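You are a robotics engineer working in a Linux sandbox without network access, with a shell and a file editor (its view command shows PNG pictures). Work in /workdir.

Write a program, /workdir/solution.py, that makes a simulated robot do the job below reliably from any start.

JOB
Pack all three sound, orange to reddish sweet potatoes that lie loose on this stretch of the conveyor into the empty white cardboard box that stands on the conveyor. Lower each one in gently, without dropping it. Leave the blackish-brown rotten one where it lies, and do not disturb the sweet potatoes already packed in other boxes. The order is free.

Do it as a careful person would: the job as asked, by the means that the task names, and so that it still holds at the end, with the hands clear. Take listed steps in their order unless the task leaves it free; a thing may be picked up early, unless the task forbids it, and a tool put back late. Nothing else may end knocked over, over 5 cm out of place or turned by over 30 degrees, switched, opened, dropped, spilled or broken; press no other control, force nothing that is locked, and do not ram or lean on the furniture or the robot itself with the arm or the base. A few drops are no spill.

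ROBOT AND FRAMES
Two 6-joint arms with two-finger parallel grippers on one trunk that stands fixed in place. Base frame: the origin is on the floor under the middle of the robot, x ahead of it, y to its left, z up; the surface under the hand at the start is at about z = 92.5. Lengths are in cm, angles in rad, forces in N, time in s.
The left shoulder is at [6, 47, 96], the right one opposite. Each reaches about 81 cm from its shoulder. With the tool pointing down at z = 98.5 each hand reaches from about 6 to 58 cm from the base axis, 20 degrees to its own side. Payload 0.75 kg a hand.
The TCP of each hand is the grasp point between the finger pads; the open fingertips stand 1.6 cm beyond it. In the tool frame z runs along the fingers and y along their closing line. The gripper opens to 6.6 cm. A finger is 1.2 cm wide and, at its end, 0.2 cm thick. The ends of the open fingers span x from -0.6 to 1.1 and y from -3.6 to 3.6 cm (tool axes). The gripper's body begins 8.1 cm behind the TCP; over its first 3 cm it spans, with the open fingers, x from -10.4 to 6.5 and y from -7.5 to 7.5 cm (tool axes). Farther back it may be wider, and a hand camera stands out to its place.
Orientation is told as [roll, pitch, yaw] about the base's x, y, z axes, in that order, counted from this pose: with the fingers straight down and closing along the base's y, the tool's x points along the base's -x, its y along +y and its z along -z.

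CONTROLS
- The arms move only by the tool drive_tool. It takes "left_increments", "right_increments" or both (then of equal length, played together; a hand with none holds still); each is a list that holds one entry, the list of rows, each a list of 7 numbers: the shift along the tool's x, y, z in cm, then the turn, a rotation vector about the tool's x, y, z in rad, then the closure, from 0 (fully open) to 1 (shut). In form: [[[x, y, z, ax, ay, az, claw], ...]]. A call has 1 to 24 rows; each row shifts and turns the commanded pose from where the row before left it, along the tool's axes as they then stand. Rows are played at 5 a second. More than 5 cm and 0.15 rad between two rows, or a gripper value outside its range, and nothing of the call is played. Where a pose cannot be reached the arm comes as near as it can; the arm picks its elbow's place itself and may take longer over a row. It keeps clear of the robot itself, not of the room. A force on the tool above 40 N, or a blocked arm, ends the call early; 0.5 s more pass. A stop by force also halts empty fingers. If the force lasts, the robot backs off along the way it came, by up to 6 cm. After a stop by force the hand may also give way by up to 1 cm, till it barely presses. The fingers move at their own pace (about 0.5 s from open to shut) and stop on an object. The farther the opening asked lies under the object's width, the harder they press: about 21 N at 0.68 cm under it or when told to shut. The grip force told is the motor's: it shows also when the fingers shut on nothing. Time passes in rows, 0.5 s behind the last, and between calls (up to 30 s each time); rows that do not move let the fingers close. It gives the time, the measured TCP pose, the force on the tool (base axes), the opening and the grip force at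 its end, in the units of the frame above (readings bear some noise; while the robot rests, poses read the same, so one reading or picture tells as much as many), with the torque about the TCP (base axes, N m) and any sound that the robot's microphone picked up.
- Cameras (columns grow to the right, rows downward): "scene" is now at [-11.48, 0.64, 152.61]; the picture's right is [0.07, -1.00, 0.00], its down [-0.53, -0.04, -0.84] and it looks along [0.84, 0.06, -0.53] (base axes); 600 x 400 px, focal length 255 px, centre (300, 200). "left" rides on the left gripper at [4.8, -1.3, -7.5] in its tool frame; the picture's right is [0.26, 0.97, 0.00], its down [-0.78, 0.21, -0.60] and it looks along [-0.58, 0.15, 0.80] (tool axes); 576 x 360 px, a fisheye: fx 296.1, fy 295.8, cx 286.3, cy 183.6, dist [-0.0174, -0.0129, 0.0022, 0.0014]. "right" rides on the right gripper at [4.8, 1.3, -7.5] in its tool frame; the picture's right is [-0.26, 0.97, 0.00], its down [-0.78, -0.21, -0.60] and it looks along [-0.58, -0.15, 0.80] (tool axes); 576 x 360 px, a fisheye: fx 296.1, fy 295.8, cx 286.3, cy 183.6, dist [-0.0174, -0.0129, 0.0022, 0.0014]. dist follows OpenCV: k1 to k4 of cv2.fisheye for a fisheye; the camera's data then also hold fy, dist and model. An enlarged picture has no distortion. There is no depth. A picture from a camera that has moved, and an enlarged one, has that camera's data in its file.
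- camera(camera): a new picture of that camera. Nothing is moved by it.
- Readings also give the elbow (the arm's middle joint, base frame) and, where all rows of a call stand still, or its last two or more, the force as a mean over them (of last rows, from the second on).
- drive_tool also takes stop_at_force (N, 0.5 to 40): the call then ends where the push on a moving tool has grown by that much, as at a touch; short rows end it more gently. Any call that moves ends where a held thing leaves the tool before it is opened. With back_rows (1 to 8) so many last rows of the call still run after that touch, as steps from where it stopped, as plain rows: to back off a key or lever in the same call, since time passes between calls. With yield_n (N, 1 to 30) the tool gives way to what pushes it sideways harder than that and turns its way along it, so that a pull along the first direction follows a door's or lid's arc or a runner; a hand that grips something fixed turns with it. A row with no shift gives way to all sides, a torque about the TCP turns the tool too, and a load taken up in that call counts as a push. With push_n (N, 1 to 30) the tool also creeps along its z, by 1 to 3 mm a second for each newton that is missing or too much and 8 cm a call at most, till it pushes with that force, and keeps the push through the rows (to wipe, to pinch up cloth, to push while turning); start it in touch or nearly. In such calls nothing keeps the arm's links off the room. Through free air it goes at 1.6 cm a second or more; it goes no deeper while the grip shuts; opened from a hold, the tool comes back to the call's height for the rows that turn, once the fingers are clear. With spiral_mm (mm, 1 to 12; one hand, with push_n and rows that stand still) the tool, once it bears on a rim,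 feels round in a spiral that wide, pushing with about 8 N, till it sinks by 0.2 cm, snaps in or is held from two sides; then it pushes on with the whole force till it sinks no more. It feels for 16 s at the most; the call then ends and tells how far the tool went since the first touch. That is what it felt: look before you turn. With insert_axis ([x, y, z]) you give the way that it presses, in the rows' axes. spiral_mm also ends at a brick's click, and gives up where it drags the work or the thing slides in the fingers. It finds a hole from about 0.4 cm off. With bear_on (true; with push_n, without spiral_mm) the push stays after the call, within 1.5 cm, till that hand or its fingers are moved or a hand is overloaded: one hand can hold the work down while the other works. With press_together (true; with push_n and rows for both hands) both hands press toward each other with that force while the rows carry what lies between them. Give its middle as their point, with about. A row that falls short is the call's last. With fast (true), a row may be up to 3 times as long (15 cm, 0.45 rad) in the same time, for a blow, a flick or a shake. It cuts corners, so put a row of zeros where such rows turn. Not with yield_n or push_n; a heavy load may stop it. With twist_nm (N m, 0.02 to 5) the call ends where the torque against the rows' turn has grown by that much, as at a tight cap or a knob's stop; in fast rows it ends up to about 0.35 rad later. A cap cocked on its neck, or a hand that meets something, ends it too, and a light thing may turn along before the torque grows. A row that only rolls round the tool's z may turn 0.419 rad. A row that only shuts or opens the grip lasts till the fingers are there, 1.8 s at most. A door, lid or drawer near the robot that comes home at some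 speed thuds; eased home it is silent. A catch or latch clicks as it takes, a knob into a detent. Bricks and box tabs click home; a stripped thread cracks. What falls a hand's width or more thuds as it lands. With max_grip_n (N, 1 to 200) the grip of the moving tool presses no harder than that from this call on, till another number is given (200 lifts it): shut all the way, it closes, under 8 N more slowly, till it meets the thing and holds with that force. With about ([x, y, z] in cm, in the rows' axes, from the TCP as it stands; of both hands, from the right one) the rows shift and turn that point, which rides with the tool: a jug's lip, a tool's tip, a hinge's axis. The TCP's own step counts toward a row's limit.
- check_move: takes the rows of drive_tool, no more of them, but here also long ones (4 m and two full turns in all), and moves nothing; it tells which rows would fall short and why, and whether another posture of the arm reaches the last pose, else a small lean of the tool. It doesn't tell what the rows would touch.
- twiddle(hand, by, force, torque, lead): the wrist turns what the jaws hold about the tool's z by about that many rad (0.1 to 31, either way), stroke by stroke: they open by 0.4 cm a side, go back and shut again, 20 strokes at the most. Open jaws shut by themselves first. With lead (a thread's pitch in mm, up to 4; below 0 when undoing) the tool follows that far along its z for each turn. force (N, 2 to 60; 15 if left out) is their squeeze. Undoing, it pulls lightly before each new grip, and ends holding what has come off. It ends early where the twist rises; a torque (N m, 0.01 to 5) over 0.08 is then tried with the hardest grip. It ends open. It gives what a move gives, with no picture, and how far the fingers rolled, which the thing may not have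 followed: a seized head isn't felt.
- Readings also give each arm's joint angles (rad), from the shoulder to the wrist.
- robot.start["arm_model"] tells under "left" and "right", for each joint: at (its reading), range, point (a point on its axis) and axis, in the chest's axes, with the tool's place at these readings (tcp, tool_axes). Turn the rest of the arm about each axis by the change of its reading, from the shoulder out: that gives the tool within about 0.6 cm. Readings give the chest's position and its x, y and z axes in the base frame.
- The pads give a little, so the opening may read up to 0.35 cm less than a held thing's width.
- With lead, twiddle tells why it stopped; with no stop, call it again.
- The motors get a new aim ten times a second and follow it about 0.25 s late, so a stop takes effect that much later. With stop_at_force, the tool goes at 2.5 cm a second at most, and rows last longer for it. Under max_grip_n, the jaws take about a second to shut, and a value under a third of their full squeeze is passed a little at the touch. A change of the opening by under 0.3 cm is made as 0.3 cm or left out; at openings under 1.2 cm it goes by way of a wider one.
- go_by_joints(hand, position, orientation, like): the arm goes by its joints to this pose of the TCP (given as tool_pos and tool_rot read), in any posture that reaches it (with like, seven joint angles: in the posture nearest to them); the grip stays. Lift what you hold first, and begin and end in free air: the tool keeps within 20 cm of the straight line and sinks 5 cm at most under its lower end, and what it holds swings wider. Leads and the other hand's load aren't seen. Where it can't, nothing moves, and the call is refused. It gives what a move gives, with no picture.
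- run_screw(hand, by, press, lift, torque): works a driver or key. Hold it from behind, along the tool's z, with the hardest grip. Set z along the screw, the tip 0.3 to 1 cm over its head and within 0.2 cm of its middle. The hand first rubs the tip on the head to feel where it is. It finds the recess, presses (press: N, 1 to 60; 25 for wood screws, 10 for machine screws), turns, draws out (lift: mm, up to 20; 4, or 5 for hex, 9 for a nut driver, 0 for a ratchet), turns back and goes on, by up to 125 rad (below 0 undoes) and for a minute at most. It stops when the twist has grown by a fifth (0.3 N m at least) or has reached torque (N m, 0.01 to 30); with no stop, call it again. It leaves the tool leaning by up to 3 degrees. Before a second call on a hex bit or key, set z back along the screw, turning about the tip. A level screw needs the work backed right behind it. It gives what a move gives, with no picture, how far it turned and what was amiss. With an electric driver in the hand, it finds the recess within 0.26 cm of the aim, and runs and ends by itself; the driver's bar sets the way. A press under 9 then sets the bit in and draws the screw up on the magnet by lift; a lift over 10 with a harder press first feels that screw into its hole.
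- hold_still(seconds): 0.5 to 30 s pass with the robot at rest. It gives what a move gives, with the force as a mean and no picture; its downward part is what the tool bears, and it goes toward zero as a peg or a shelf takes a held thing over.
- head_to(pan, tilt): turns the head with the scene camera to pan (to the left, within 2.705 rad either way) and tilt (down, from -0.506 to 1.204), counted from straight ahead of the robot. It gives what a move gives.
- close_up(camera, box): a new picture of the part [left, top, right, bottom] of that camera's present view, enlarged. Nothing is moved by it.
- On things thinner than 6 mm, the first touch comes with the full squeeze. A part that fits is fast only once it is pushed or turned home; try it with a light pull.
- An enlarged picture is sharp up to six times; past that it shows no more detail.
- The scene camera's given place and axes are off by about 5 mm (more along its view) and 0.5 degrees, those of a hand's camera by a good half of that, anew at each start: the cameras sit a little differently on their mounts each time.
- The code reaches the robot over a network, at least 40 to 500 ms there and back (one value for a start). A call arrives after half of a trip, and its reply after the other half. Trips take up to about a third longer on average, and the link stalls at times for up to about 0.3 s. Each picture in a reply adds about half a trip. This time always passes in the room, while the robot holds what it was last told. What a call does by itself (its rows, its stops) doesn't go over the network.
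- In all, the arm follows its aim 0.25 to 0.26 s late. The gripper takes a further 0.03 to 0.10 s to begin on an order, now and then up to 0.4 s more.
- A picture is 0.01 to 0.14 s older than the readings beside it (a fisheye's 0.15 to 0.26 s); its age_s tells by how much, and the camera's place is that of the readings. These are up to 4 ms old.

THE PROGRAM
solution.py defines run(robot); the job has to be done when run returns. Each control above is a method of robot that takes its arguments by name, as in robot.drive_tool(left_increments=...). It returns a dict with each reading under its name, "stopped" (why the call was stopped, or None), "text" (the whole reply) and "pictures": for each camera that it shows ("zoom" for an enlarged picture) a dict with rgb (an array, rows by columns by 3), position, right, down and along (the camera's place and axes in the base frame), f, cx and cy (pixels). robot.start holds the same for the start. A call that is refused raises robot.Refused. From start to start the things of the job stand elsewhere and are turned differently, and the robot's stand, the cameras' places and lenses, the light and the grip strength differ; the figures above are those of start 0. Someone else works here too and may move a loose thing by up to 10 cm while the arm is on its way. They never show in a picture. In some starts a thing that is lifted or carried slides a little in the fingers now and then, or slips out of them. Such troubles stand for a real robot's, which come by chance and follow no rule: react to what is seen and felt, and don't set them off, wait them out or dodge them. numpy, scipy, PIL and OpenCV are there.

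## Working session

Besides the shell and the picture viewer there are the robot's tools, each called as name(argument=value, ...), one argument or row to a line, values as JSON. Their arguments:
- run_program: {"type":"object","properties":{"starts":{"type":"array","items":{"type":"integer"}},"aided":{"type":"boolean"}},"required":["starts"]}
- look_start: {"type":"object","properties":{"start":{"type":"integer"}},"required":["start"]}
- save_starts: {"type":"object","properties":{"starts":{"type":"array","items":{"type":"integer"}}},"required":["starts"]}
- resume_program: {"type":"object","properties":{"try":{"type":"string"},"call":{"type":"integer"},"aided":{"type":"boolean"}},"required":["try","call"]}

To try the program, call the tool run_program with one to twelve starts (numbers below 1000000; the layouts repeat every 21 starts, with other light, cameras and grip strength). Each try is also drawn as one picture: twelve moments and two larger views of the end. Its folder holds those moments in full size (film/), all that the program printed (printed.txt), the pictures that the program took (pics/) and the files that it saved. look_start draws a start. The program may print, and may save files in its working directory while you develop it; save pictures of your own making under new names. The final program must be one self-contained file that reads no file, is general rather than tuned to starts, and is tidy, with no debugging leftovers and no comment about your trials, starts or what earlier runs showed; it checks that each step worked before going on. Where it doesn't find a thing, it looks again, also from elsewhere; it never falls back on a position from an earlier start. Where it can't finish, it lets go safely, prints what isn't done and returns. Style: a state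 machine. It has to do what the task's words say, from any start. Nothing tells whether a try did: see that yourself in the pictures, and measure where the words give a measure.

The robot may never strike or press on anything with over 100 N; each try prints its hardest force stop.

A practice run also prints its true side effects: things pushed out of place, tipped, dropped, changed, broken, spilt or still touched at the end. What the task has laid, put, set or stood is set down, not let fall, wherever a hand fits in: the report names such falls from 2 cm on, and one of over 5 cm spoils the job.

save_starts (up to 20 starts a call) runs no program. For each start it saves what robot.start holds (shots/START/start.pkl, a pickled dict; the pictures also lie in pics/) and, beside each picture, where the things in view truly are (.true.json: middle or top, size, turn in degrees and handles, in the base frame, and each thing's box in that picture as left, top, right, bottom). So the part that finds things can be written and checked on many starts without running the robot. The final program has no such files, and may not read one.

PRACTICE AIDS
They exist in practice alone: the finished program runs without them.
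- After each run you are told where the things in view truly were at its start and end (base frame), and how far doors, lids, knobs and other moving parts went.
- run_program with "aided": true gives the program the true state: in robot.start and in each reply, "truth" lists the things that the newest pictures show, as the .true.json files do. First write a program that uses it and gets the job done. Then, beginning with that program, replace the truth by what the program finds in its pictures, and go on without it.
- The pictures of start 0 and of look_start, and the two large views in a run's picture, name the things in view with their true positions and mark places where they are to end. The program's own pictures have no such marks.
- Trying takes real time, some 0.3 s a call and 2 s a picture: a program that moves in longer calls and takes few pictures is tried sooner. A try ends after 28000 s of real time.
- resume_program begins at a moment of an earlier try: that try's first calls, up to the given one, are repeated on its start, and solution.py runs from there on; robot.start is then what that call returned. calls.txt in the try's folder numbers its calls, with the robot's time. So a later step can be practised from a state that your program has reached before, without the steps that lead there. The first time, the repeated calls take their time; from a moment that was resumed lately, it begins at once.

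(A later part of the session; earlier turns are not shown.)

```bash
cd /workdir/dev; cat p2_vision.py
```

```text
# ---------------------------------------------------------------- vision


class View:
    """A picture with its camera.  Tones are log(R/G), log(B/G) and log(G)."""

    def __init__(self, picture):
        self.eye = np.array(picture["position"], float)
        self.axes = np.array([picture[k] for k in ("right", "down", "along")], float).T
        self.focal = np.array([picture["f"], picture.get("fy", picture["f"])], float)
        self.middle = np.array([picture["cx"], picture["cy"]], float) - 0.5
        self.dist = picture["dist"] if picture.get("model") == "fisheye" else None
        rgb = cv2.GaussianBlur(np.asarray(picture["rgb"], np.float32), (0, 0), 0.8)
        red, green, blue = np.log(rgb + 4.0).transpose(2, 0, 1)
        # Where red is clipped, it is taken to lie as far over green as green does over blue.
        red = np.where(rgb[..., 0] > 248, np.maximum(red, 2 * green - blue), red)
        self.tones = np.dstack([red - green, blue - green, green])
        self.covered = np.zeros_like(green)

    def tilted(self, spin, pivot):
        """The same picture, from a camera turned about the pivot."""
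        view = copy.copy(self)
        view.eye, view.axes = pivot + spin @ (self.eye - pivot), spin @ self.axes
        return view

    def pixels(self, points):
        seen = (points - self.eye) @ self.axes
        off_axis = np.linalg.norm(seen[..., :2], axis=-1) + 1e-9
        angle = np.arctan2(off_axis, seen[..., 2])
        if self.dist is None:
            radius = np.tan(np.minimum(angle, 1.5))
        else:
            angle = np.minimum(angle, 1.5)
            radius = angle * (1 + sum(k * angle ** (2 * i + 2) for i, k in enumerate(self.dist)))
        return self.middle + self.focal * seen[..., :2] * (radius / off_axis)[..., None]

    def sample(self, image, points):
        """The image's values at these points; NaN where they are out of view."""
        pixels = self.pixels(points)
        return ndimage.map_coordinates(image, [pixels[..., 1], pixels[..., 0]], order=1, cval=np.nan)

    def tones_at(self, points):
        tones = np.stack([self.sample(self.tones[..., i], points) for i in range(3)], -1)
        tones[self.sample(self.covered, points) > 0] = np.nan
        return tones

    def belt_tone(self):
        """The belt's colour: that of the greener part of what is lit at its level."""
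        ground = grid(span(30, 95, 1.5), span(-STRETCH, STRETCH, 1.5), [BELT_Z])
        tones = self.tones_at(ground)
        tones = tones[np.isfinite(tones[:, 0])]
        tones = tones[tones[:, 2] > np.percentile(tones[:, 2], 80) - 0.6]
        return np.median(tones[tones[:, 0] < np.percentile(tones[:, 0], 10) + 0.06], axis=0)

    def balance(self, tone):
        """Count all tones from the belt's, which removes the colour cast."""
        self.tones = self.tones - tone.astype(np.float32)
        red, blue, light = self.tones.transpose(2, 0, 1)
        off_green = np.maximum(red + 0.5 * blue, red - 0.08)
        self.green = np.where(self.covered > 0, np.nan, np.clip((0.11 - off_green) / 0.09, 0, 1) * (light > -1.1))
        return self


def orangeness(tones):
    return tones[..., 0] - 0.7 * tones[..., 1]


def edge_contrast(view, image, bright, dark):
    """Mean step of the image from the dark points to the bright ones, along the last list."""
    return np.nan_to_num(view.sample(image, bright) - view.sample(image, dark)).mean(-1)


def find_rail(view, ys):
    """x of the near rail's inner edge, seen from afar as where the belt's green ends; or None."""
    xs = span(15.0, 55.0, 0.1)
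    edge = grid(xs, ys, [BELT_Z + RAIL_HEIGHT]).reshape(len(xs), -1, 3)
    score = np.mean([edge_contrast(view, view.green, edge + [d, 0, 0], edge - [d, 0, 0])
                     for d in (0.3, 0.7, 1.5, 2.5)], axis=0)
    return float(xs[score.argmax()]) if score.max() > 0.3 else None


def find_strip(view, near, width, sign):
    """A bright (sign 1) or dark (-1) strip that runs about along y, seen from close by.

    Gives the x of its middle at the y of the point near, and its slant; or None.
    """
    x, slant = grid(near[0] + span(-3.5, 3.5, 0.1), span(-0.14, 0.14, 0.02)).T
    along = span(-12.0, 12.0, 0.6)
    line = np.stack(np.broadcast_arrays(x[:, None] + slant[:, None] * along, near[1] + along, near[2]), -1)
    light = np.where(view.covered > 0, np.nan, sign * view.tones[..., 2])

    def edge(side):
        steps = [view.sample(light, line + [side * (width / 2 - gap), 0, 0])
                 - view.sample(light, line + [side * (width / 2 + gap), 0, 0]) for gap in (0.15, 0.45)]
        steps = np.clip(steps, -0.3, 0.3).mean(0)
        return np.nansum(steps, -1) / np.maximum(np.isfinite(steps).sum(-1), 0.35 * len(along))

    score = (edge(1) + edge(-1)) / 2 - 0.1 * np.abs(slant)
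    best = score.argmax()
    return (float(x[best]), float(slant[best])) if score[best] > 0.16 else None


def box_outline():
    """Points on those of the box's edges that stand against the belt, and their outer sides."""
    short, long = BOX_HALF
    outline = [(x, s * long, BOX_HEIGHT, 0, s, 0) for s in (1, -1) for x in (*span(-14, -7, 1), *span(7, 14, 1))]
    outline += [(short + 0.4, s * y, BOX_HEIGHT, 0.7, 0, 0.5) for s in (1, -1) for y in span(8, 19, 1)]
    outline += [(-short, s * long, z, 0, s, 0) for s in (1, -1) for z in span(7, 12.5, 0.7)]
    return np.hsplit(np.array(outline, float), 2)


def find_box(view, known=None):
    """Fit the box's outline against the belt; None if nothing like it is in view.

    A known box is given back as it is, unless another place fits clearly better.
    """
    points, normals = box_outline()

    def score(poses, gaps=(0.25, 0.5, 0.8)):
        spins = turn([0.0, -BOX_SLOPE, 0.0]) @ turn(poses[:, 2:] * UP)
        origins = np.c_[poses[:, :2], np.full(len(poses), BELT_Z + BOX_SLOPE * BOX_HALF[0])]
        edge = points @ spins.transpose(0, 2, 1) + origins[:, None]
        out = normals @ spins.transpose(0, 2, 1)
        return np.mean([edge_contrast(view, view.green, edge + g * out, edge - g * out) for g in gaps], axis=0)

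    poses = grid(span(34.0, 70.0, 2.0), span(-26.0, 26.0, 2.0), span(-0.6, 0.6, 0.1))
    for step, gaps in ((1.0, (1.5, 3.0)), (0.4, (0.7, 1.5)), (0.15, (0.4, 0.8))):
        best = poses[np.argsort(-score(poses, gaps))[:12]]
        poses = (best[:, None] + grid(*[range(-2, 3)] * 3) * [step, step, step / 25]).reshape(-1, 3)
    scores = score(poses)
    if known and scores.max() < max(score(np.array([[known.x, known.y, known.yaw]]))[0] + 0.1, 0.3):
        return known
    return Box(*poses[scores.argmax()]) if scores.max() >= 0.3 else None


def find_potatoes(view, region, level, cell, allowed, rail=-np.inf):
    """Potatoes in a region (x0, x1, y0, y1), from a top view on the plane of their middles.

    allowed(points) tells where on that plane a potato can be seen at all.  Near the rail,
    whose face mirrors them dimly, only the vivid part of a blob counts.
    """
    xs, ys = np.arange(region[0], region[1], cell), np.arange(region[2], region[3], cell)
    points = grid(xs, ys, [level]).reshape(len(xs), len(ys), 3)
    tones = view.tones_at(points)
    visible = np.isfinite(tones[..., 0]) & allowed(points)
    tones = np.nan_to_num(tones)
    mask = visible & (orangeness(tones) > 0.24) & (tones[..., 0] > 0.16) & (tones[..., 2] > -1.5)
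    red = tones[..., 0] + tones[..., 2]
    vividness = orangeness(tones) * np.exp(red)
    blobs, count = ndimage.label(mask)
    peaks = np.array(ndimage.maximum(vividness, blobs, range(count + 1)))
    mask = ndimage.binary_fill_holes(mask & ((points[..., 0] > rail + 3.0) | (vividness > 0.33 * peaks[blobs])))
    cores = ndimage.distance_transform_edt(mask) * cell >= 0.55
    if not cores.any():
        return []
    bodies, count = ndimage.label(ndimage.distance_transform_edt(~cores) * cell <= 0.55)
    blind = ndimage.distance_transform_edt(np.pad(visible, 1))[1:-1, 1:-1] * cell < 0.3 + cell
    found = []
    for label in range(1, count + 1):
        for body in split_touching(bodies == label, points, cell):
            if body.sum() * cell ** 2 >= 3.0 and points[body][:, 0].mean() > rail - 0.7:
                potato = measure_potato(points[body], view.eye)
                around = visible & ~mask & (ndimage.distance_transform_edt(~body) * cell < 5.0)
                ground = np.median(tones[around, 2]) if around.any() else 0.0
                potato.glow = float(np.percentile(red[body], 60) - ground + 3 * np.median(orangeness(tones[body])))
                potato.whole = (body & blind).sum() * cell ** 2 < 0.3
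                found.append(potato)
    return found


def split_touching(body, points, cell):
    """Part a blob by straight cuts for as long as ellipses fit the parts more tightly than the whole."""
    def ellipse_area(part):
        return np.sqrt(max(np.linalg.det(np.cov(part[:, :2].T)), 0.0))

    inside, least_count = points[body], int(LEAST_AREA / cell ** 2)
    if len(inside) < 2.5 * least_count:
        return [body]
    best, least = None, 0.95 * ellipse_area(inside)
    for normal in heading(span(0.0, 3.0, 0.15)):
        order = inside[np.argsort(inside @ normal)]
        for cut in np.linspace(least_count, len(order) - least_count, 15).astype(int):
            area = ellipse_area(order[:cut]) + ellipse_area(order[cut:])
            if area < least:
                best, least = (points - order[cut]) @ normal < 0, area
    if best is None:
        return [body]
    return split_touching(body & best, points, cell) + split_touching(body & ~best, points, cell)


def measure_potato(points, eye):
    """The lying ellipsoid whose shadow, as cast from the eye, has these points' moments."""
    centre = points.mean(0)
    slant = (centre - eye)[:2] / (centre - eye)[2]
    spread = 4 * np.cov(points[:, :2].T)
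    half_height = 1.8
    for _ in range(3):
        squares, directions = np.linalg.eigh(spread - half_height ** 2 * np.outer(slant, slant))
        half_width, half_length = np.sqrt(np.maximum(squares, 1.0))
        half_height = (half_height + np.clip(FLATNESS * half_width, 1.4, 2.2)) / 2
    yaw = float(np.arctan2(directions[1, 1], directions[0, 1]))
    return Potato(centre, yaw, 2 * float(half_length), 2 * float(half_width))


@dataclass
class Sighting:
    """A potato as a hand's camera saw it.  The eye counts from the TCP; all is as the motors tell it."""

    position: np.ndarray
    rotation: np.ndarray
    eye: np.ndarray
    ray: np.ndarray
    potato: Potato

    def misfit(self, spin, centre, rotation):
        """How far along and across the potato the turned ray misses its middle, over what is to be expected."""
        eye, ray = self.position + spin @ self.eye, spin @ self.ray
        miss = eye + ray * (centre[2] - eye[2]) / ray[2] - centre
        doubt = 0.08 + 1.5 * np.linalg.norm(turn_between(self.rotation, rotation))
        axis = self.potato.axis
        return [miss @ axis / (doubt + (0.12 if self.potato.whole else 20.0)), miss @ np.cross(UP, axis) / doubt]


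def fit_tilt(sightings, twist):
    """The turn of a hand about its TCP that makes its sightings agree, given the part of it about z."""
    last = sightings[-1]

    def misfit(unknown):
        spin, centre = turn([*unknown[:2], twist]), np.append(unknown[2:], last.potato.centre[2])
        return np.r_[np.ravel([s.misfit(spin, centre, last.rotation) for s in sightings]), unknown[:2] / 0.05]

    lean = least_squares(misfit, np.r_[0.0, 0.0, last.potato.centre[:2]]).x[:2]
    return turn([*np.clip(lean, -0.1, 0.1), twist])
```

```bash
cd /workdir/dev; cat p3_plan.py
```

```text
# ---------------------------------------------------------------- planning


class Linkage:
    """One arm's kinematics, elbow up.

    Its angles are the swing, the upper arm's and the forearm's lean from the
    vertical, and the three angles of the wrist.
    """

    def __init__(self, start, hand):
        model = start["arm_model"][hand]
        chain = np.array([model["point"][1], model["point"][3], model["point"][5], model["tcp"]], float)
        self.shoulder = np.array(start["chest position"]) + chain[0] @ np.array(start["chest axes"])
        self.upper, self.fore, self.tool = np.linalg.norm(np.diff(chain, axis=0), axis=1)
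        self.bend_limit = model["range"][5][1] - 0.1
        self.roll_limit = model["range"][6][1] - 0.15

    def angles(self, positions, rotations):
        wrist = positions - self.tool * rotations[..., 2] - self.shoulder
        reach = np.linalg.norm(wrist, axis=-1)
        swing = np.arctan2(wrist[..., 1], wrist[..., 0])
        lean = np.arccos(wrist[..., 2] / reach)

        def corner(near, far):
            return np.arccos(np.clip((near ** 2 + reach ** 2 - far ** 2) / (2 * near * reach), -1, 1))

        upper, fore = lean - corner(self.upper, self.fore), lean + corner(self.fore, self.upper)
        rest = np.swapaxes(self.forearm_axes(swing, fore), -1, -2) @ rotations
        return np.stack([swing, upper, fore, np.arctan2(rest[..., 1, 2], rest[..., 0, 2]),
                         np.arccos(np.clip(rest[..., 2, 2], -1, 1)),
                         np.arctan2(rest[..., 2, 1], -rest[..., 2, 0])], -1)

    def allows(self, angles, spare=0.0):
        """Whether the arm can stand so, with some rad to spare."""
        return ((angles[..., 2] - angles[..., 1] > 0.3 + 2 * spare)
                & (angles[..., 4] > 0.3) & (angles[..., 4] < self.bend_limit - spare)
                & (np.abs(angles[..., 3]) < 1.6) & (np.abs(angles[..., 5]) < self.roll_limit - spare))

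    def forearm_axes(self, swing, fore):
        return euler("ZY", np.stack([swing, fore], -1))

    def pose(self, angles):
        forearm = self.forearm_axes(angles[..., 0], angles[..., 2])
        rotations = forearm @ euler("ZYZ", angles[..., 3:])
        upper = self.forearm_axes(angles[..., 0], angles[..., 1])[..., 2]
        positions = self.shoulder + self.upper * upper + self.fore * forearm[..., 2] + self.tool * rotations[..., 2]
        return positions, rotations

    def raised(self, angles, lift):
        """The same posture, swung up about the shoulder."""
        return angles - np.asarray(lift)[..., None] * np.array([0, 1, 1, 0, 0, 0])

    def outward_lean(self, positions, lean):
        """Rotations that point a hanging tool away from the shoulder."""
        out = (positions - self.shoulder) * [1, 1, 0]
        return turn(np.cross(out / np.linalg.norm(out, axis=-1, keepdims=True), UP) * np.asarray(lean)[..., None])


def euler(order, angles):
    """Rotations made of turns about the named axes, each carried along by those before it."""
    flat = np.eye(3)
    for name, angle in zip(order, angles.reshape(-1, len(order)).T):
        flat = flat @ turn(np.outer(angle, np.eye(3)["XYZ".index(name)]))
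    return flat.reshape(angles.shape[:-1] + (3, 3))


def finger_points():
    """Points on one shut finger's surface, the four of its tip first."""
    points = []
    for back in (*span(0.0, 6.0, 0.75), 7.0, 8.8):
        flare = min(back, 6.0)
        points += itertools.product((-0.25 - 0.37 * flare, 0.75 + 0.33 * flare),
                                    (0.08 * flare, 0.3 + 0.38 * flare), (TIP_REACH - back,))
    return np.array(points)


FINGER = finger_points()
BODY = np.vstack([
    grid([-1.9, 1.9], span(-7.5, 7.5, 1.5), [-7.3, -9.6]),
    grid([3.2, 4.8, 6.5], [-2.6, 0.0, 2.6], [-7.3]),
    [(x, y, z) for x, z in ((-3.3, -8.4), (-4.8, -11.6), (-6.4, -11.4), (-8.3, -10.5), (-10.3, -9.6), (-11.3, -11.7))
     for y in (-2.2, 0.0, 2.2)],
    [(3.8 * np.cos(a), 3.8 * np.sin(a), z) for a in span(0, 5.5, 0.8) for z in (-14.0, -17.0, -20.0, -23.0)],
])


def both_fingers(opening, points=FINGER):
    """Tool-frame points of the two fingers at one opening, or at each of several."""
    one = points + np.asarray(opening)[..., None, None] / 2 * np.array([0.0, 1.0, 0.0])
    return np.concatenate([one, one * [1, -1, 1]], axis=-2)


def placed(points, positions, rotations):
    """Tool-frame points in the base frame, for each pose."""
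    return points @ np.swapaxes(rotations, -1, -2) + positions[..., None, :]


@dataclass
class Load:
    """A potato in the fingers, in the tool frame."""

    centre: np.ndarray
    axis: np.ndarray
    length: float
    width: float

    @property
    def points(self):
        along = np.linspace(-1, 1, 9)[:, None, None]
        side = np.array([0.0, 1.0, 0.0])
        under = np.cross(self.axis, side)
        ring = np.array([side, -side, under, -under]) * self.width / 2 * np.sqrt(1 - along ** 2)
        return (self.centre + along * self.axis * (self.length / 2 + 0.7) + ring).reshape(-1, 3)

    def laid_down(self, position, rotation):
        """The potato as it lies when let go at this pose of the tool."""
        axis = rotation @ self.axis
        return Potato(position + rotation @ self.centre, float(np.arctan2(axis[1], axis[0])), self.length, self.width)


@dataclass
class Room:
    """What the hand has to keep off."""

    rail: float
    box: Box
    potatoes: list

    def ground_z(self, points):
        on_cord = np.abs(points[..., 0] - self.rail - CORD_OFFSET) < CORD_RADIUS + 0.35
        return np.where(self.box.contains(points), self.box.floor_z(points), BELT_Z + 2 * CORD_RADIUS * on_cord)

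    def clearance(self, points):
        """Least distance from anything but the ground, along the last list of points."""
        x, y, z = np.moveaxis(points, -1, 0)
        gaps = [self.box.wall_distance(points) - 1.0,
                corner_distance(np.abs(x - self.rail + RAIL_WIDTH / 2) - RAIL_WIDTH / 2, z - BELT_Z - RAIL_HEIGHT)]
        divider = corner_distance(np.abs(x - self.rail - DIVIDER_OFFSET) - 0.5, z - BELT_Z - DIVIDER_HEIGHT)
        gaps.append(np.where(y > self.box.y + BOX_HALF[1], divider, np.inf))
        gaps += [potato.distance(points) - 0.2 for potato in self.potatoes]
        return np.min(gaps, axis=(0, -1))

    def hand_clearance(self, linkage, angles, carried):
        """Clearance of forearm, gripper and the carried tool-frame points in each posture."""
        positions, rotations = linkage.pose(angles)
        body = placed(BODY, positions, rotations)
        forearm = linkage.forearm_axes(angles[..., 0], angles[..., 2])
        link = placed(grid([3.0], [-2.0, 2.0], span(-20.0, -4.0, 2.0)),
                      positions - linkage.tool * rotations[..., 2], forearm)
        gap = self.clearance(np.concatenate([body, link, placed(carried, positions, rotations)], axis=-2))
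        return np.minimum(gap, body[..., 2].min(-1) - BELT_Z - 2.5)


def corner_distance(beside, above):
    """Signed distance from a block, given the offsets from its side and its top."""
    inside = np.minimum(np.maximum(beside, above), 0)
    return np.hypot(np.maximum(beside, 0), np.maximum(above, 0)) + inside


def lack(value, wanted, scale):
    """A cost that grows as a value falls short of what is wanted."""
    return (np.maximum(wanted - value, 0) / scale) ** 2


def cheapest(costs, further_costs):
    """Index and total of the best candidate; the further costs are worked out only as needed."""
    order = [i for i in np.argsort(costs) if np.isfinite(costs[i])]
    best, least = None, np.inf
    for first in range(0, len(order), 100):
        chunk = np.array(order[first:first + 100])
        if costs[chunk[0]] >= least:
            break
        totals = costs[chunk] + further_costs(chunk)
        if totals.min() < least:
            best, least = chunk[totals.argmin()], float(totals.min())
    return best, least


@dataclass
class Grasp:
    position: np.ndarray
    rotation: np.ndarray
    opening: float
    sink: float
    depth: float
    load: Load
    cost: float


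PAD = np.array([0.25, 0.0, 0.0])
TIP_GAP = 0.25
# The hand comes in a little from its camera's side, so that the potato stays in the picture.
BACKWARD = np.array([0.22, 0.0, -1.0])
APPROACH = 8.0


def plan_grasp(linkage, room, potato, like=None):
    """The best way to take a potato across its waist; None if there is none.

    With like, the tool's rotation is kept near that one.
    """
    flip, skew, pitch, roll, jaws = grid([0, np.pi], span(-0.4, 0.4, 0.2), span(-0.7, 0.7, 0.14),
                                         span(-0.6, 0.6, 0.075), range(4)).T
    rotations = euler("ZXZY", np.stack([potato.yaw + flip, roll, skew, pitch], -1)) @ TOOL_DOWN
    needed = potato.width / np.cos(skew) + np.abs(np.tan(skew))
    free = np.maximum(FULL_OPENING - needed, 0.2)
    narrow = np.minimum(free / 2, 0.45)
    gap_plus = np.choose(jaws.astype(int), [free / 2, narrow, narrow, np.minimum(free - narrow, 1.0)])
    gap_minus = np.choose(jaws.astype(int), [free / 2, narrow, np.minimum(free - narrow, 1.0), narrow])
    opening = np.minimum(needed + gap_plus + gap_minus, FULL_OPENING)
    level = potato.centre - rotations @ PAD + rotations[..., 1] * ((gap_plus - gap_minus) / 2)[:, None]

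    def standoff(width):
        """How far back along the tool its tips come to stand just over the ground."""
        tips = placed(both_fingers(width, FINGER[:4]), level, rotations)
        steps = span(0.0, 2.0, 0.1)[:, None, None, None]
        tips = tips - steps * rotations[:, None, :, 2]
        clear = (tips[..., 2] - room.ground_z(tips)).min(-1) >= TIP_GAP
        return np.where(clear.any(0), steps.ravel()[clear.argmax(0)], np.inf)

    back_shut = standoff(np.minimum(needed + 0.3, opening))
    back_open = np.minimum(np.maximum(standoff(opening), back_shut), 3.0)
    back_shut = np.minimum(back_shut, back_open)
    depth = (TIP_REACH - back_shut) * np.cos(pitch)
    positions = level - back_open[:, None] * rotations[..., 2]
    way = positions + span(0.0, APPROACH, 2.0)[:, None, None] * (rotations @ BACKWARD)
    angles = linkage.angles(way, np.broadcast_to(rotations, way.shape + (3,)))
    costs = ((roll / 0.5) ** 2 + (pitch / 0.5) ** 2 + (skew / 0.25) ** 2 + lack(depth, 1.3, 0.5)
             + lack(TIP_REACH - back_open, 0.5, 0.4) + 0.6 * lack(gap_plus, 1.0, 0.6) + 0.6 * lack(gap_minus, 1.0, 0.6)
             + 0.1 * np.abs(angles[0, :, 5]))
    if like is not None:
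        costs += 0.6 * Rotation.from_matrix(like.T @ rotations).magnitude()
    costs[~linkage.allows(angles, 0.06 if like is None else 0.02).all(0) | (depth < 0.1)] = np.inf

    def crowding(chunk):
        gap = roomier.hand_clearance(linkage, angles[:, chunk], both_fingers(opening[chunk])).min(0)
        return np.where(gap > -0.7, lack(gap, 0.9, 0.45), np.inf)

    # The box is light: it gives way to a finger that has to get in between it and the potato.
    for give in (0.0, 1.0, 2.0):
        roomier = replace(room, box=room.box.pushed(potato.centre, give))
        best, cost = cheapest(costs + 15.0 * give, crowding)
        if best is not None:
            break
    else:
        return None
    axis = rotations[best].T @ potato.axis * [1, 0, 1]
    load = Load(PAD + back_shut[best] * UP, axis / np.linalg.norm(axis), potato.length, potato.width)
    return Grasp(positions[best], rotations[best], float(opening[best]), float(back_open[best] - back_shut[best]),
                 float(depth[best]), load, cost)


@dataclass
class Place:
    angles: np.ndarray
    lift: float
    cost: float


def release_opening(load):
    return min(load.width + 1.2, FULL_OPENING)


def plan_place(linkage, room, load, spots, spot_costs):
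    """The best posture for laying the load down on one of the spots, reached by an arc from above."""
    spot, yaw, lean = grid(range(len(spots)), span(-np.pi, np.pi, np.pi / 12)[1:], span(-0.3, 0.7, 0.1)).T
    centres = spots[spot.astype(int)]
    rotations = linkage.outward_lean(centres, lean) @ turn(yaw[:, None] * UP) @ TOOL_DOWN
    half_height = FLATNESS * load.width / 2
    slope = (rotations @ load.axis)[:, 2]
    underside = np.hypot(0.45 * load.length * slope, half_height * np.sqrt(1 - slope ** 2))
    tips = (both_fingers(release_opening(load), FINGER[:4]) - load.centre) @ rotations.transpose(0, 2, 1)
    height = np.maximum(underside, -tips[..., 2].min(-1))
    centres[:, 2] = room.ground_z(centres) + height
    angles = linkage.angles(centres - rotations @ load.centre, rotations)
    costs = (spot_costs[spot.astype(int)] + ((height - half_height) / 0.45) ** 2 + (lean / 0.6) ** 2
             + (rotations[:, 2, 1] / 0.35) ** 2 + 0.1 * np.abs(angles[:, 5]))
    costs[~linkage.allows(angles, 0.05)] = np.inf
    carried = np.vstack([both_fingers(release_opening(load)), load.points])
    radius = np.linalg.norm(centres - linkage.shoulder, axis=-1)
    lifts = (BOX_HEIGHT + 6.0) / radius

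    walls = replace(room, potatoes=[])

    def crowding(chunk):
        arc = linkage.raised(angles[chunk], np.array([0, 0.08, 0.17, 0.27, 0.4, 0.55, 0.7])[:, None] * lifts[chunk])
        gap = walls.hand_clearance(linkage, arc, carried).min(0)
        low = placed(carried, *linkage.pose(arc[:2]))
        touching = sum(lack(p.distance(low).min((0, -1)), 1.2, 1.0) for p in room.potatoes)
        return np.where(gap > 0.0, lack(gap, 2.2, 0.7) + touching, np.inf)

    best, cost = cheapest(costs, crowding)
    return None if best is None else Place(angles[best], float(lifts[best]), cost)


def plan_packing(linkage, room, load, more_to_come):
    """A place on the box's floor, on the arm's own side.

    If the arm has another potato to bring, two places are fitted to each other in turn.
    """
    local = grid(span(-7.5, 7.5, 1.5), span(-13.5, 13.5, 1.5), [2.0])
    spots = room.box.world(local)
    in_reach = np.linalg.norm(spots - linkage.shoulder, axis=-1) < linkage.upper + linkage.fore + 12.0
    spot_costs = np.where(in_reach, lack(local[:, 1] * np.sign(linkage.shoulder[1]), 9.0, 7.0), np.inf)
    place, others = None, room.potatoes
    for _ in range(4 if more_to_come else 1):
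        costs = spot_costs + sum(lack(potato.distance(spots), load.width / 2, 1.0) for potato in others)
        found = plan_place(linkage, replace(room, potatoes=others), load, spots, costs)
        if found is None or (place is not None and found.cost < 1.0):
            return found or place
        place, others = found, room.potatoes + [load.laid_down(*linkage.pose(found.angles))]
    return place


def plan_laying_aside(linkage, room, load, near):
    """A free place on the belt, close to a point."""
    spots = grid(room.rail + span(7.0, 17.0, 2.5), near[1] + span(-12.0, 12.0, 3.0), [BELT_Z + 2.0])
    gaps = np.array([room.clearance(spot[None]) for spot in spots])
    costs = lack(gaps, 8.0, 3.0) + np.linalg.norm(spots - near, axis=1) / 10
    return plan_place(linkage, room, load, spots, np.where(room.box.contains(spots), np.inf, costs))


def plan_exit(linkage, room, position, rotation, carried):
    """The freest short straight way up from a pose, for the tool as it is turned."""
    slants = grid(span(-0.45, 0.45, 0.15), span(-0.45, 0.45, 0.15), [-1.0])
    ways = slants @ rotation.T
    ways /= np.linalg.norm(ways, axis=1, keepdims=True)
    line = position + span(0.0, APPROACH, 1.0)[:, None, None] * ways
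    angles = linkage.angles(line, np.broadcast_to(rotation, line.shape + (3,)))
    gaps = room.hand_clearance(linkage, angles, carried)
    costs = lack(gaps, 1.5, 0.8).mean(0) + np.abs(slants[:, :2]).sum(1) + 2 * (1 - ways[:, 2])
    costs += 20.0 * (~linkage.allows(angles)).mean(0)
    return angles[:, costs.argmin()]


def plan_look(linkage, room, target, rotation, distance):
    """A free posture, turned much like rotation, from which the hand's camera sees the target."""
    lean, nearer, aside = grid(span(-0.5, 0.7, 0.1), [0.0, 2.0, 4.0, -3.0], [1.0, 0.3]).T
    rotations = linkage.outward_lean(target, lean) @ rotation
    offsets = (distance - nearer)[:, None] * BACKWARD * np.c_[aside, np.ones((len(aside), 2))]
    positions = target + (rotations @ offsets[..., None])[..., 0]
    angles = linkage.angles(positions, rotations)
    costs = (lean / 0.2) ** 2 + (nearer / 3.0) ** 2 + (1 - aside)
    costs[~linkage.allows(angles)] = np.inf
    eyes = positions + rotations @ np.array([4.8, 0.0, -7.5])
    ring = target + 4.5 * heading(span(0.0, 5.5, 0.8))

    def hindrance(chunk):
        gap = room.hand_clearance(linkage, angles[chunk], both_fingers(FULL_OPENING))
        if room.box.contains(target):
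            hidden = [1 - room.box.shows(eye, ring, 0.0).mean() for eye in eyes[chunk]]
        else:
            hidden = [room.box.hides(eye, ring, 0.0).mean() for eye in eyes[chunk]]
        return np.where(gap > 0.5, lack(gap, 2.0, 1.0) + 6.0 * np.array(hidden), np.inf)

    best, _ = cheapest(costs, hindrance)
    return None if best is None else angles[best]


def plan_way(linkage, room, start, end, carried):
    """Postures from start to end, arched as high as it takes to keep clear."""
    share = np.linspace(0, 1, 60)
    best, least = None, np.inf
    for lift, haste in itertools.product((0.0, 0.05, 0.1, 0.17, 0.25, 0.35, 0.5), (1.0, 0.4, 2.5)):
        rise = np.sin(np.pi * share)
        progress = (share ** haste if haste >= 1 else 1 - (1 - share) ** (1 / haste))[:, None]
        way = linkage.raised(start + progress * (end - start), lift * rise)
        gaps = room.hand_clearance(linkage, way, carried)
        positions = linkage.pose(way)[0]
        wanted = np.minimum(2.5, np.minimum(gaps[0] + 0.3 * np.linalg.norm(positions - positions[0], axis=1),
                                            gaps[-1] + 0.3 * np.linalg.norm(positions - positions[-1], axis=1)))
        cost = 3.0 * lift + 0.1 * (haste != 1.0) + lack(gaps - wanted, 0.0, 0.5).max()
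        if cost < least:
            best, least = way, cost
        if least <= 3.0 * lift + 0.05:
            break
    return best if least < 12.0 else None
```

```bash
cd /workdir; ls; ls runs | tail -8; grep -n "" runs/014_start214/trace.txt | sed -n 100,190p | cut -c1-260; cat dev/dev_log.py; cat dev/dev_fault.py
```

```text
dev
pics
runs
shots
solution.py
start0
013_start209
013_start210
014_start211
014_start212
014_start213
014_start214
014_start215
014_start216
100:  #56 t90.5 l 3r p[46.23, 8.28, 112.05] e[ 0.59 -0.44 -2.18] q[-44.   40.4  23.7   0.   91.3   1. ] dq[-0.1  3.  -1.4  0.6  0.9  0. ] F[26.1, -24.0, 17.9] w6.59 g0.0 
101:  #57 t93.4 l 9r p[43.45, 16.98, 118.11] e[ 0.53 -0.7  -1.88] q[-37.7  33.8  20.1  -1.9 109.   51.4] dq[-0.5  2.1  0.3  0.5 -0.  -0.5] F[-2.3, 0.1, -10.9] w6.59 g0.0 
102:  #58 camera left |swe [48.0, 6.2, 95.5] y-48.0 t3
103:  packed 
104:    [47.79  6.82 95.41] y135 7.7x4.3 s0.34
105:RETIRE
106:  #59 t98.0 l 15r p[30.6, 46.8, 115.61] e[ 0.57 -0.2  -0.15] q[ -0.1  -8.1  79.7   0.1 108.8  -0.1] dq[-0.2  1.3 -0.8 -0.4  0.  -0.1] F[13.6, -1.3, 10.7] w6.59 g0.1 
107:SURVEY
108:  #61 camera scene
109:  box [50.65 -0.65 -0.11] {'left': 34.2, 'right': 33.5} 
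110:    [90.88 26.15 94.3 ] y112 8.0x2.0 s-0.30* 
111:    [55.08 30.17 94.3 ] y129 8.4x4.8 s0.64
112:CHOOSE
113:INSPECT
114:  #62 t106.3 l 21r p[54.03, 26.51, 110.21] e[ 0.12  0.07 -0.  ] q[ -26.5   43.9   23.2    8.8  103.4 -152.8] dq[ 0.1  1.1 -2.   0.1  1.3  0.2] F[-26.8, 14.7, -17.6] w6.59 g0.0 
115:  #63 camera scene
116:  #64 camera left
117:  plan [52.9  29.46 94.7 ] z[ 0.06  0.05 -1.  ] y[-0.74 -0.67 -0.07] o6.6 d1.5 s0.1 c0.4
118:  sight State.APPROACH [53.08 29.28 94.5 ] y132 7.8x4.3 s0.82 tilt [0. 0. 0.] rail 34.2 False
119:APPROACH
120:  #65 t110.2 l 5r p[53.72, 27.48, 103.02] e[ 0.09 -0.27  0.34] q[ -23.5   43.5   38.     3.9   96.7 -155.1] dq[-0.3  0.4 -1.3  0.2  0.6 -0. ] F[-4.2, 1.3, 2.0] w6.59 g0.1 
121:  #66 camera left
122:  sight True [53.1  29.45 94.34] y132 7.9x4.4 s0.86 tilt [ 0.28 -0.18  0.  ] rail 34.2 False
123:  plan [52.92 29.62 94.64] z[ 0.06  0.05 -1.  ] y[-0.74 -0.67 -0.07] o6.6 d1.3 s0.0 c0.3
124:DESCEND
125:  #67 t112.8 l 3r p[53.64, 28.34, 99.53] e[ 0.22 -0.16 -1.25] q[ -22.7   42.    44.3    3.4   92.3 -154.6] dq[-0.2  1.9 -0.8  0.3  0.4 -0.3] F[21.6, -10.1, 6.9] w6.59 g0.0 
126:  #68 t113.9 l 1r p[53.31, 28.62, 98.35] e[ 0.22 -0.27 -1.73] q[ -22.3   39.1   50.4    3.2   87.3 -154.3] dq[-0.4  2.8 -1.4  0.4  0.9 -0.3] F[26.1, -10.5, 5.5] w6.59 g0.0 
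127:  #69 camera left
128:  sight True [53.19 29.35 94.37] y132 7.8x4.4 s0.85 tilt [ 0.08 -0.37  0.  ] rail 34.2 False
129:  #70 t116.0 l 2r p[53.22, 29.01, 97.4] e[ 0.19 -0.18 -1.77] q[ -22.    38.2   53.6    3.2   84.3 -154.2] dq[-0.2  2.6 -1.   0.3  0.7 -0.2] F[26.4, -12.0, 4.3] w6.59 g0.1 
130:  #71 t117.4 l 2r p[53.08, 29.28, 96.34] e[ 0.12 -0.1  -1.57] q[ -21.9   38.1   56.3    3.4   81.8 -154.3] dq[-0.1  2.4 -1.   0.1  0.8  0.1] F[25.2, -9.9, 3.1] w6.59 g0.1 
131:  #72 t118.8 l 2r p[53.09, 29.41, 95.59] e[ 0.16 -0.08 -1.22] q[ -21.9   38.3   58.     3.6   79.9 -154.6] dq[-0.2  1.9 -0.9  0.4  0.6 -0.2] F[21.1, -9.6, 3.9] w6.59 g0.0 
132:  #73 t120.1 l 2r p[53.03, 29.45, 95.16] e[ 0.18 -0.15 -0.7 ] q[ -21.7   38.7   59.2    3.4   79.  -154.2] dq[-0.2  1.5 -1.2  0.3  0.8 -0.4] F[16.4, -7.7, 4.2] w6.59 g0.0 
133:GRASP
134:  #74 t122.4 l 7r p[53.0, 29.48, 95.11] e[ 0.15 -0.12 -0.75] q[ -21.7   38.7   59.2    3.4   79.  -154.2] dq[-0.2  1.5 -1.   0.3  0.7 -0.3] F[10.1, -4.5, 1.6] w4.19 g31.2 
135:  #75 camera left |swe [52.8, 29.7, 94.4] y131.0 t0
136:LIFT
137:  #76 t125.6 l 8r p[52.55, 29.46, 101.68] e[ 0.29  0.12 -2.16] q[ -22.2   37.4   45.9    3.3   93.4 -153.9] dq[ 0.1  2.2  0.5  0.3 -0.4 -0.4] F[-3.1, 3.1, -10.2] w4.19 g30.6 
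138:  #77 camera left |swe [52.3, 29.6, 101.1] y131.0 t1
139:CARRY
140:  FAULT slip at row 1 of 14
141:  #78 t129.2 l 14r p[52.39, 29.35, 103.0] e[ -1.94  22.2  -12.45] q[-39.5  42.   27.    0.   65.8   5.5] dq[  17.3   -3.4   18.7    3.5   28.  -159.2] F[7.2, -2.9, -2.7] w0.0 g21.3 the held thing left the tool
142:  TROUBLE carry the arm was stopped on its way
143:RECOVER
144:  #79 t131.6 l 7r p[51.42, 29.27, 112.83] e[-0.53  0.26  1.85] q[ -22.8   45.6   17.6    3.9  114.7 -152.9] dq[ 0.  -2.5  0.6  0.1 -0.5 -0.4] F[-26.4, 12.1, -18.7] w0.0 g22.1 
145:COUNT
146:  #80 t134.4 l 3r p[51.54, 29.2, 112.64] e[-0.41  0.19  1.66] q[ -22.8   45.6   17.6    3.9  114.7 -152.9] dq[-0.  -2.6  1.2  0.1 -1.1 -0.4] F[16.0, -7.5, 12.3] w6.61 g0.0 
147:  #81 t135.6 ANCHOR e[ 0.06 -0.01 -0.42]  [0.398, 0.597, 0.0, 0.524, -0.068, 1.99, 2.67] [0.398, 0.553, 0.0, 0.527, -0.068, 1.981, 2.676]
148:  #82 t140.2 l 17r p[48.65, 22.43, 113.45] e[ 5.73  4.75 -6.54] q[-37.7  33.8  20.1  -1.9 109.   51.4] dq[  7.4   8.2  -1.1   2.9   2.8 -99.1] F[21.9, -12.4, 12.5] w6.61 g0.0 
149:  #83 t144.6 l 16r p[43.74, 17.45, 117.98] e[ 0.82 -0.23 -2.01] q[-37.7  33.8  20.1  -1.9 109.   51.4] dq[ 0.4  1.8  1.1  0.1 -0.3  0.2] F[19.6, -14.3, 16.5] w6.61 g0.1 
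150:  #84 camera left |swe [52.3, 29.6, 94.4] y131.0 t0
151:  packed 
152:    [47.79  6.82 95.41] y135 7.6x4.3 s0.33
153:RETIRE
154:  #85 t149.1 l 15r p[30.62, 47.04, 115.08] e[ 0.59  0.04 -0.68] q[ -0.1  -8.1  79.7   0.1 108.8  -0.1] dq[ 0.1  1.4  0.2  0.  -0.5  0.7] F[13.5, -1.2, 9.6] w6.61 g0.1 
155:SURVEY
156:  #87 camera scene
157:  box [50.65 -0.65 -0.11] {'left': 34.2, 'right': 33.5} 
158:    [90.88 26.15 94.3 ] y112 8.0x2.0 s-0.30* 
159:    [54.53 30.19 94.3 ] y130 8.4x4.8 s0.63
160:CHOOSE
161:INSPECT
162:  #88 t155.1 l 10r p[50.63, 34.92, 109.07] e[-0.26  0.32 -0.58] q[-13.4  29.6  47.2  -4.9  96.8  36.2] dq[ 0.3  0.1  0.8  0.   0.5 -0.3] F[-20.0, 5.3, -8.9] w6.61 g0.0 
163:  #89 camera scene
164:  #90 camera left
165:  plan [52.89 29.22 94.73] z[ 0.04 -0.15 -0.99] y[ 0.74  0.67 -0.07] o6.6 d1.5 s0.1 c0.2
166:  sight State.APPROACH [52.73 29.37 94.5 ] y132 8.0x4.3 s0.79 tilt [0. 0. 0.] rail 34.2 False
167:APPROACH
168:  #91 t159.1 l 5r p[51.49, 32.01, 102.29] e[ 0.09  0.28 -0.1 ] q[-15.3  32.2  57.4  -7.9  86.   32.6] dq[ 0.3  0.1 -0.   0.2  0.1  0.6] F[4.3, -0.1, 7.6] w6.61 g0.1 
169:  #92 camera left
170:  sight True [52.77 29.3  94.35] y132 8.1x4.4 s0.87 tilt [-0.01 -0.02  0.  ] rail 34.2 False
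171:  plan [52.92 29.18 94.78] z[ 0.04 -0.15 -0.99] y[ 0.74  0.66 -0.07] o6.6 d1.3 s0.1 c0.2
172:DESCEND
173:  #93 t161.4 l 2r p[51.71, 31.23, 101.03] e[ 0.07  0.29 -0.06] q[-16.1  33.1  58.5  -8.1  83.8  32.1] dq[ 0.3  0.3 -0.4  0.1  0.5  0.2] F[4.9, -0.7, 8.2] w6.61 g0.0 
174:  #94 t162.9 l 3r p[52.14, 30.37, 98.82] e[ 0.06  0.16 -0.04] q[-16.8  34.5  60.5  -8.   80.   32.2] dq[ 0.3  0.3 -0.5 -0.1  0.6  0.2] F[3.5, -0.5, 7.4] w6.61 g0.1 
175:  #95 camera left
176:  sight True [52.79 29.21 94.34] y132 8.0x4.4 s0.88 tilt [-0.27  0.02  0.  ] rail 34.2 False
177:  #96 t165.0 l 2r p[52.34, 30.0, 97.41] e[-0.03  0.19 -0.08] q[-17.4  35.7  61.2  -7.6  78.1  31.8] dq[0.2 0.1 0.  0.1 0.2 0.1] F[3.8, -0.1, 6.4] w6.61 g0.0 
178:  #97 t166.4 l 2r p[52.65, 29.7, 96.16] e[-0.05  0.33 -0.13] q[-17.7  37.1  61.3  -7.8  76.7  31.8] dq[0.3 0.1 0.1 0.1 0.3 0.2] F[4.7, -1.2, 6.9] w6.61 g0.1 
179:  #98 t167.7 l 2r p[52.77, 29.24, 95.31] e[-0.11  0.29 -0.17] q[-18.1  37.9  61.6  -7.8  75.5  31.6] dq[0.2 0.2 0.  0.1 0.6 0.3] F[-1.4, 0.6, 5.2] w6.61 g0.1 
180:  #99 t168.8 l 1r p[53.03, 29.06, 94.86] e[-0.03  0.26 -0.09] q[-18.2  38.3  61.9  -7.8  74.4  31.4] dq[ 0.2 -0.   0.1  0.1  0.2  0.3] F[3.7, -1.1, 6.9] w6.61 g0.1 
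181:GRASP
182:  #100 t171.5 l 7r p[53.05, 29.0, 94.64] e[-0.01  0.2  -0.31] q[-18.2  38.3  61.9  -7.8  74.4  31.4] dq[ 0.1  0.2  0.2  0.2 -0.   0.2] F[1.8, 0.4, 7.8] w4.1 g30.4 
183:  #101 camera left |swe [52.4, 29.7, 94.4] y131.0 t0
184:LIFT
185:  #102 t174.6 l 8r p[52.67, 30.02, 99.98] e[ 0.   -0.01 -2.86] q[-16.9  35.6  51.2  -7.7  87.9  30.9] dq[ 0.   2.7  1.  -0.  -0.3  0.5] F[-1.7, -0.6, -10.3] w4.1 g30.5 
186:  #103 camera left |swe [52.0, 30.8, 99.8] y131.0 t3
187:CARRY
188:  #104 t179.0 l 12r p[54.4, 7.27, 114.0] e[ 0.02  0.16 -1.24] q[-39.5  41.9  27.5   0.   65.3   5.5] dq[ 0.2  0.3  1.1 -0.1  0.4  0.2] F[-21.5, 17.8, -13.8] w4.1 g30.0 
189:  #105 camera scene |swe [53.8, 7.7, 113.4] y133.0 t36
190:  place [56.6   5.27 96.51] z[ 0.37 -0.3  -0.88] c1.3


# ================= development logging
import pickle as _pk, time as _tm
np.set_printoptions(precision=2,suppress=True,linewidth=220)
_f=open('trace.txt','w',buffering=1)
def _log(*a): print(*a,file=_f)
class _Proxy:
    def __init__(s,r): s._r=r; s.start=r.start; s.n=0; s.last=r.start; s.truth=r.start.get('truth'); s.tag=''; s.seen={}; _pk.dump(r.start,open('log_000.pkl','wb'))
    def __getattr__(s,k):
        f=getattr(s._r,k)
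        if k=='Refused': return f
        def g(**kw):
            out=f(**kw); s.n+=1
            if out.get('truth'): s.truth=out['truth']
            if 't' in out: s.last=out
            if out.get('pictures'):
                _pk.dump(dict(reply=out,last={a:b for a,b in s.last.items() if a!='pictures'},tag=s.tag),open(f'log_{s.n:03d}.pkl','wb'))
                _log(f'  #{s.n} camera',kw.get('camera'),*[f"|{t['name'][:3]} {t['centre']} y{t['yaw']} t{t['tilt']}" for t in out.get('truth') or [] if s.seen.get((t['name'],tuple(t['size'])))!=t['centre']])
                s.seen.update({(t['name'],tuple(t['size'])):t['centre'] for t in out.get('truth') or []})
            if k=='go_by_joints':
                A=JOB.arms[kw['hand']];A.read(out);_log(f"  #{s.n} t{out['t']} ANCHOR e{A.position-A.aim[0]}",out['stopped'] or '',A.joints,kw['like'])
            if k=='drive_tool':
                h='left' if 'left_increments' in kw else 'right'
                extra=[l for l in out['text'].split('\n') if any(w in l.lower() for w in ('sound','heard','short','thud'))]
                A=JOB.arms[h];A.read(out);qa=A.angles;qm=A.linkage.angles(A.position,A.rotation);rel=lambda q:np.degrees(np.r_[q[0],q[1],q[2]-q[1],q[3:]])
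                _log(f"  #{s.n} t{out['t']} {h[0]} {len(kw[h+'_increments'][0])}r p{out[h+'_tool_pos']} e{A.position-A.aim[0]} q{rel(qa).round(1)} dq{(rel(qm)-rel(qa)).round(1)} F{out[h+'_wrist_force']} w{out[h+'_width']} g{out[h+'_gripper_force']}",out['stopped'] or '',*extra)
            return out
        return g
def _pot(p): return 'None' if p is None else f'{p.centre} y{np.degrees(p.yaw):.0f} {p.length:.1f}x{p.width:.1f} s{p.glow-ROTTEN_GLOW:.2f}{"" if p.whole else "*"}'
def _wrap(name):
    f=getattr(Job,name)
    def g(self,*a,**k):
        if name in [s.value for s in State]: _log(name.upper()); self.robot.tag=name
        try: r=f(self,*a,**k)
        except Trouble as t: _log('  TROUBLE',name,t); raise
        if name=='survey': _log('  box',np.array([self.box.x,self.box.y,np.degrees(self.box.yaw)]),self.rails,*['\n    '+_pot(p) for p in self.lying])
        if name in('sight_again','inspect'): _log('  sight',r,_pot(self.target),'tilt',np.degrees(Rotation.from_matrix(self.arm.tilt).as_rotvec()),f'rail {self.rails[self.arm.name]:.1f}',self.rail_seen)
        if name=='replan': g_=self.plan; _log(f'  plan {g_.position} z{g_.rotation[:,2]} y{g_.rotation[:,1]} o{g_.opening:.1f} d{g_.depth:.1f} s{g_.sink:.1f} c{g_.cost:.1f}')
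        if name=='carry': p,R=self.arm.linkage.pose(self.place.angles); _log(f'  place {p} z{R[:,2]} c{self.place.cost:.1f}')
        if name=='count': _log('  packed',*['\n    '+_pot(p) for p in self.packed])
        if name=='track_box' and r: _log('  BOX MOVED',np.array([self.box.x,self.box.y,np.degrees(self.box.yaw)]))
        if name in('lift','lower','grasp') and self.robot.truth: self.robot.camera(camera=self.arm.name)
        return r
    setattr(Job,name,g)
for _n in [s.value for s in State if s is not State.DONE]+['sight_again','replan','track_box']: _wrap(_n)
def run(robot):
    global JOB
    JOB=Job(_Proxy(robot)); JOB.run()


# ================= fault injection (development only)
_rng=np.random.default_rng(int(_tm.time()*1000)%2**31)
class _Faulty:
    def __init__(s,r): s._r=r; s.start=r.start; s.Refused=r.Refused; s.slip=None
    def __getattr__(s,k): return getattr(s._r,k)
    def drive_tool(s,**kw):
        key=[k for k in kw if k.endswith('increments')][0];rows=kw[key][0]
        if s.slip is None or JOB.robot.tag!=s.slip[0] or JOB.load is None: return s._r.drive_tool(**kw)
        n=max(1,int(len(rows)*s.slip[1]))
        if s.slip[1]<0:
            p,R=JOB.arm.position,JOB.arm.rotation
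            for n,r in enumerate(rows):
                if abs(p[1]-JOB.box.y)<20-s.slip[1] and n>0: break
                p,R=p+R@np.array(r[:3]),R@turn(r[3:6])
        s.slip=None
        _log('  FAULT slip at row',n,'of',len(rows))
        out=dict(s._r.drive_tool(**{key:[rows[:n]+[[0]*6+[0.0]]*2+[[0]*6+[1.0]]*2]}));out['stopped']='the held thing left the tool';return out
def _shift(job,d):
    for _ in range(200):
        v=d*heading(np.array(_rng.uniform(0,6.28)));p=replace(job.target,centre=job.target.centre+v,yaw=job.target.yaw+_rng.uniform(-.5,.5))
        if job.room.clearance(p.centre[None])>3.5 and p.centre[0]>job.rails[job.arm.name] and p.centre[0]<job.rails[job.arm.name]+26 and not job.box.contains(p.centre):
            g=plan_grasp(job.arm.linkage,job.room,p,job.plan.rotation)
            if g: job.target,job.plan=p,g; _log('  FAULT shift',v); return
def _before(name):
    f=getattr(Job,name)
    def g(self):
        _count[name]=_count.get(name,0)+1
        for kind,nth,val in _faults:
            if kind.split('_')[1]!=name or nth!=_count[name]: continue
            if kind.startswith('slip'): self.robot._r.slip=(name,val)
            if kind.startswith('wall'): self.robot._r.slip=(name,-5-6*val)
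            if kind.startswith('move'): _shift(self,2+8*val)
            if kind.startswith('box'): self.box=Box(self.box.x+_rng.uniform(0,3),self.box.y+_rng.choice([-1,1])*(3+6*val),_rng.uniform(-.2,.2)); _log('  FAULT box')
        return f(self)
    setattr(Job,name,g)
_count={}
_faults=[(str(k),int(_rng.integers(1,4)),float(_rng.uniform(.15,1))) for k in _rng.choice(KINDS,NFAULT,replace=False)]
if KINDS[0]=='wall_carry': _faults=[('wall_carry',n,float(_rng.uniform(0,1))) for n in (1,3,5)]
_log('  FAULTS',_faults)
for _n in ('inspect','approach','descend','lift','carry','lower'): _before(_n)
def run(robot):
    global JOB
    JOB=Job(_Proxy(_Faulty(robot))); JOB.run()
```

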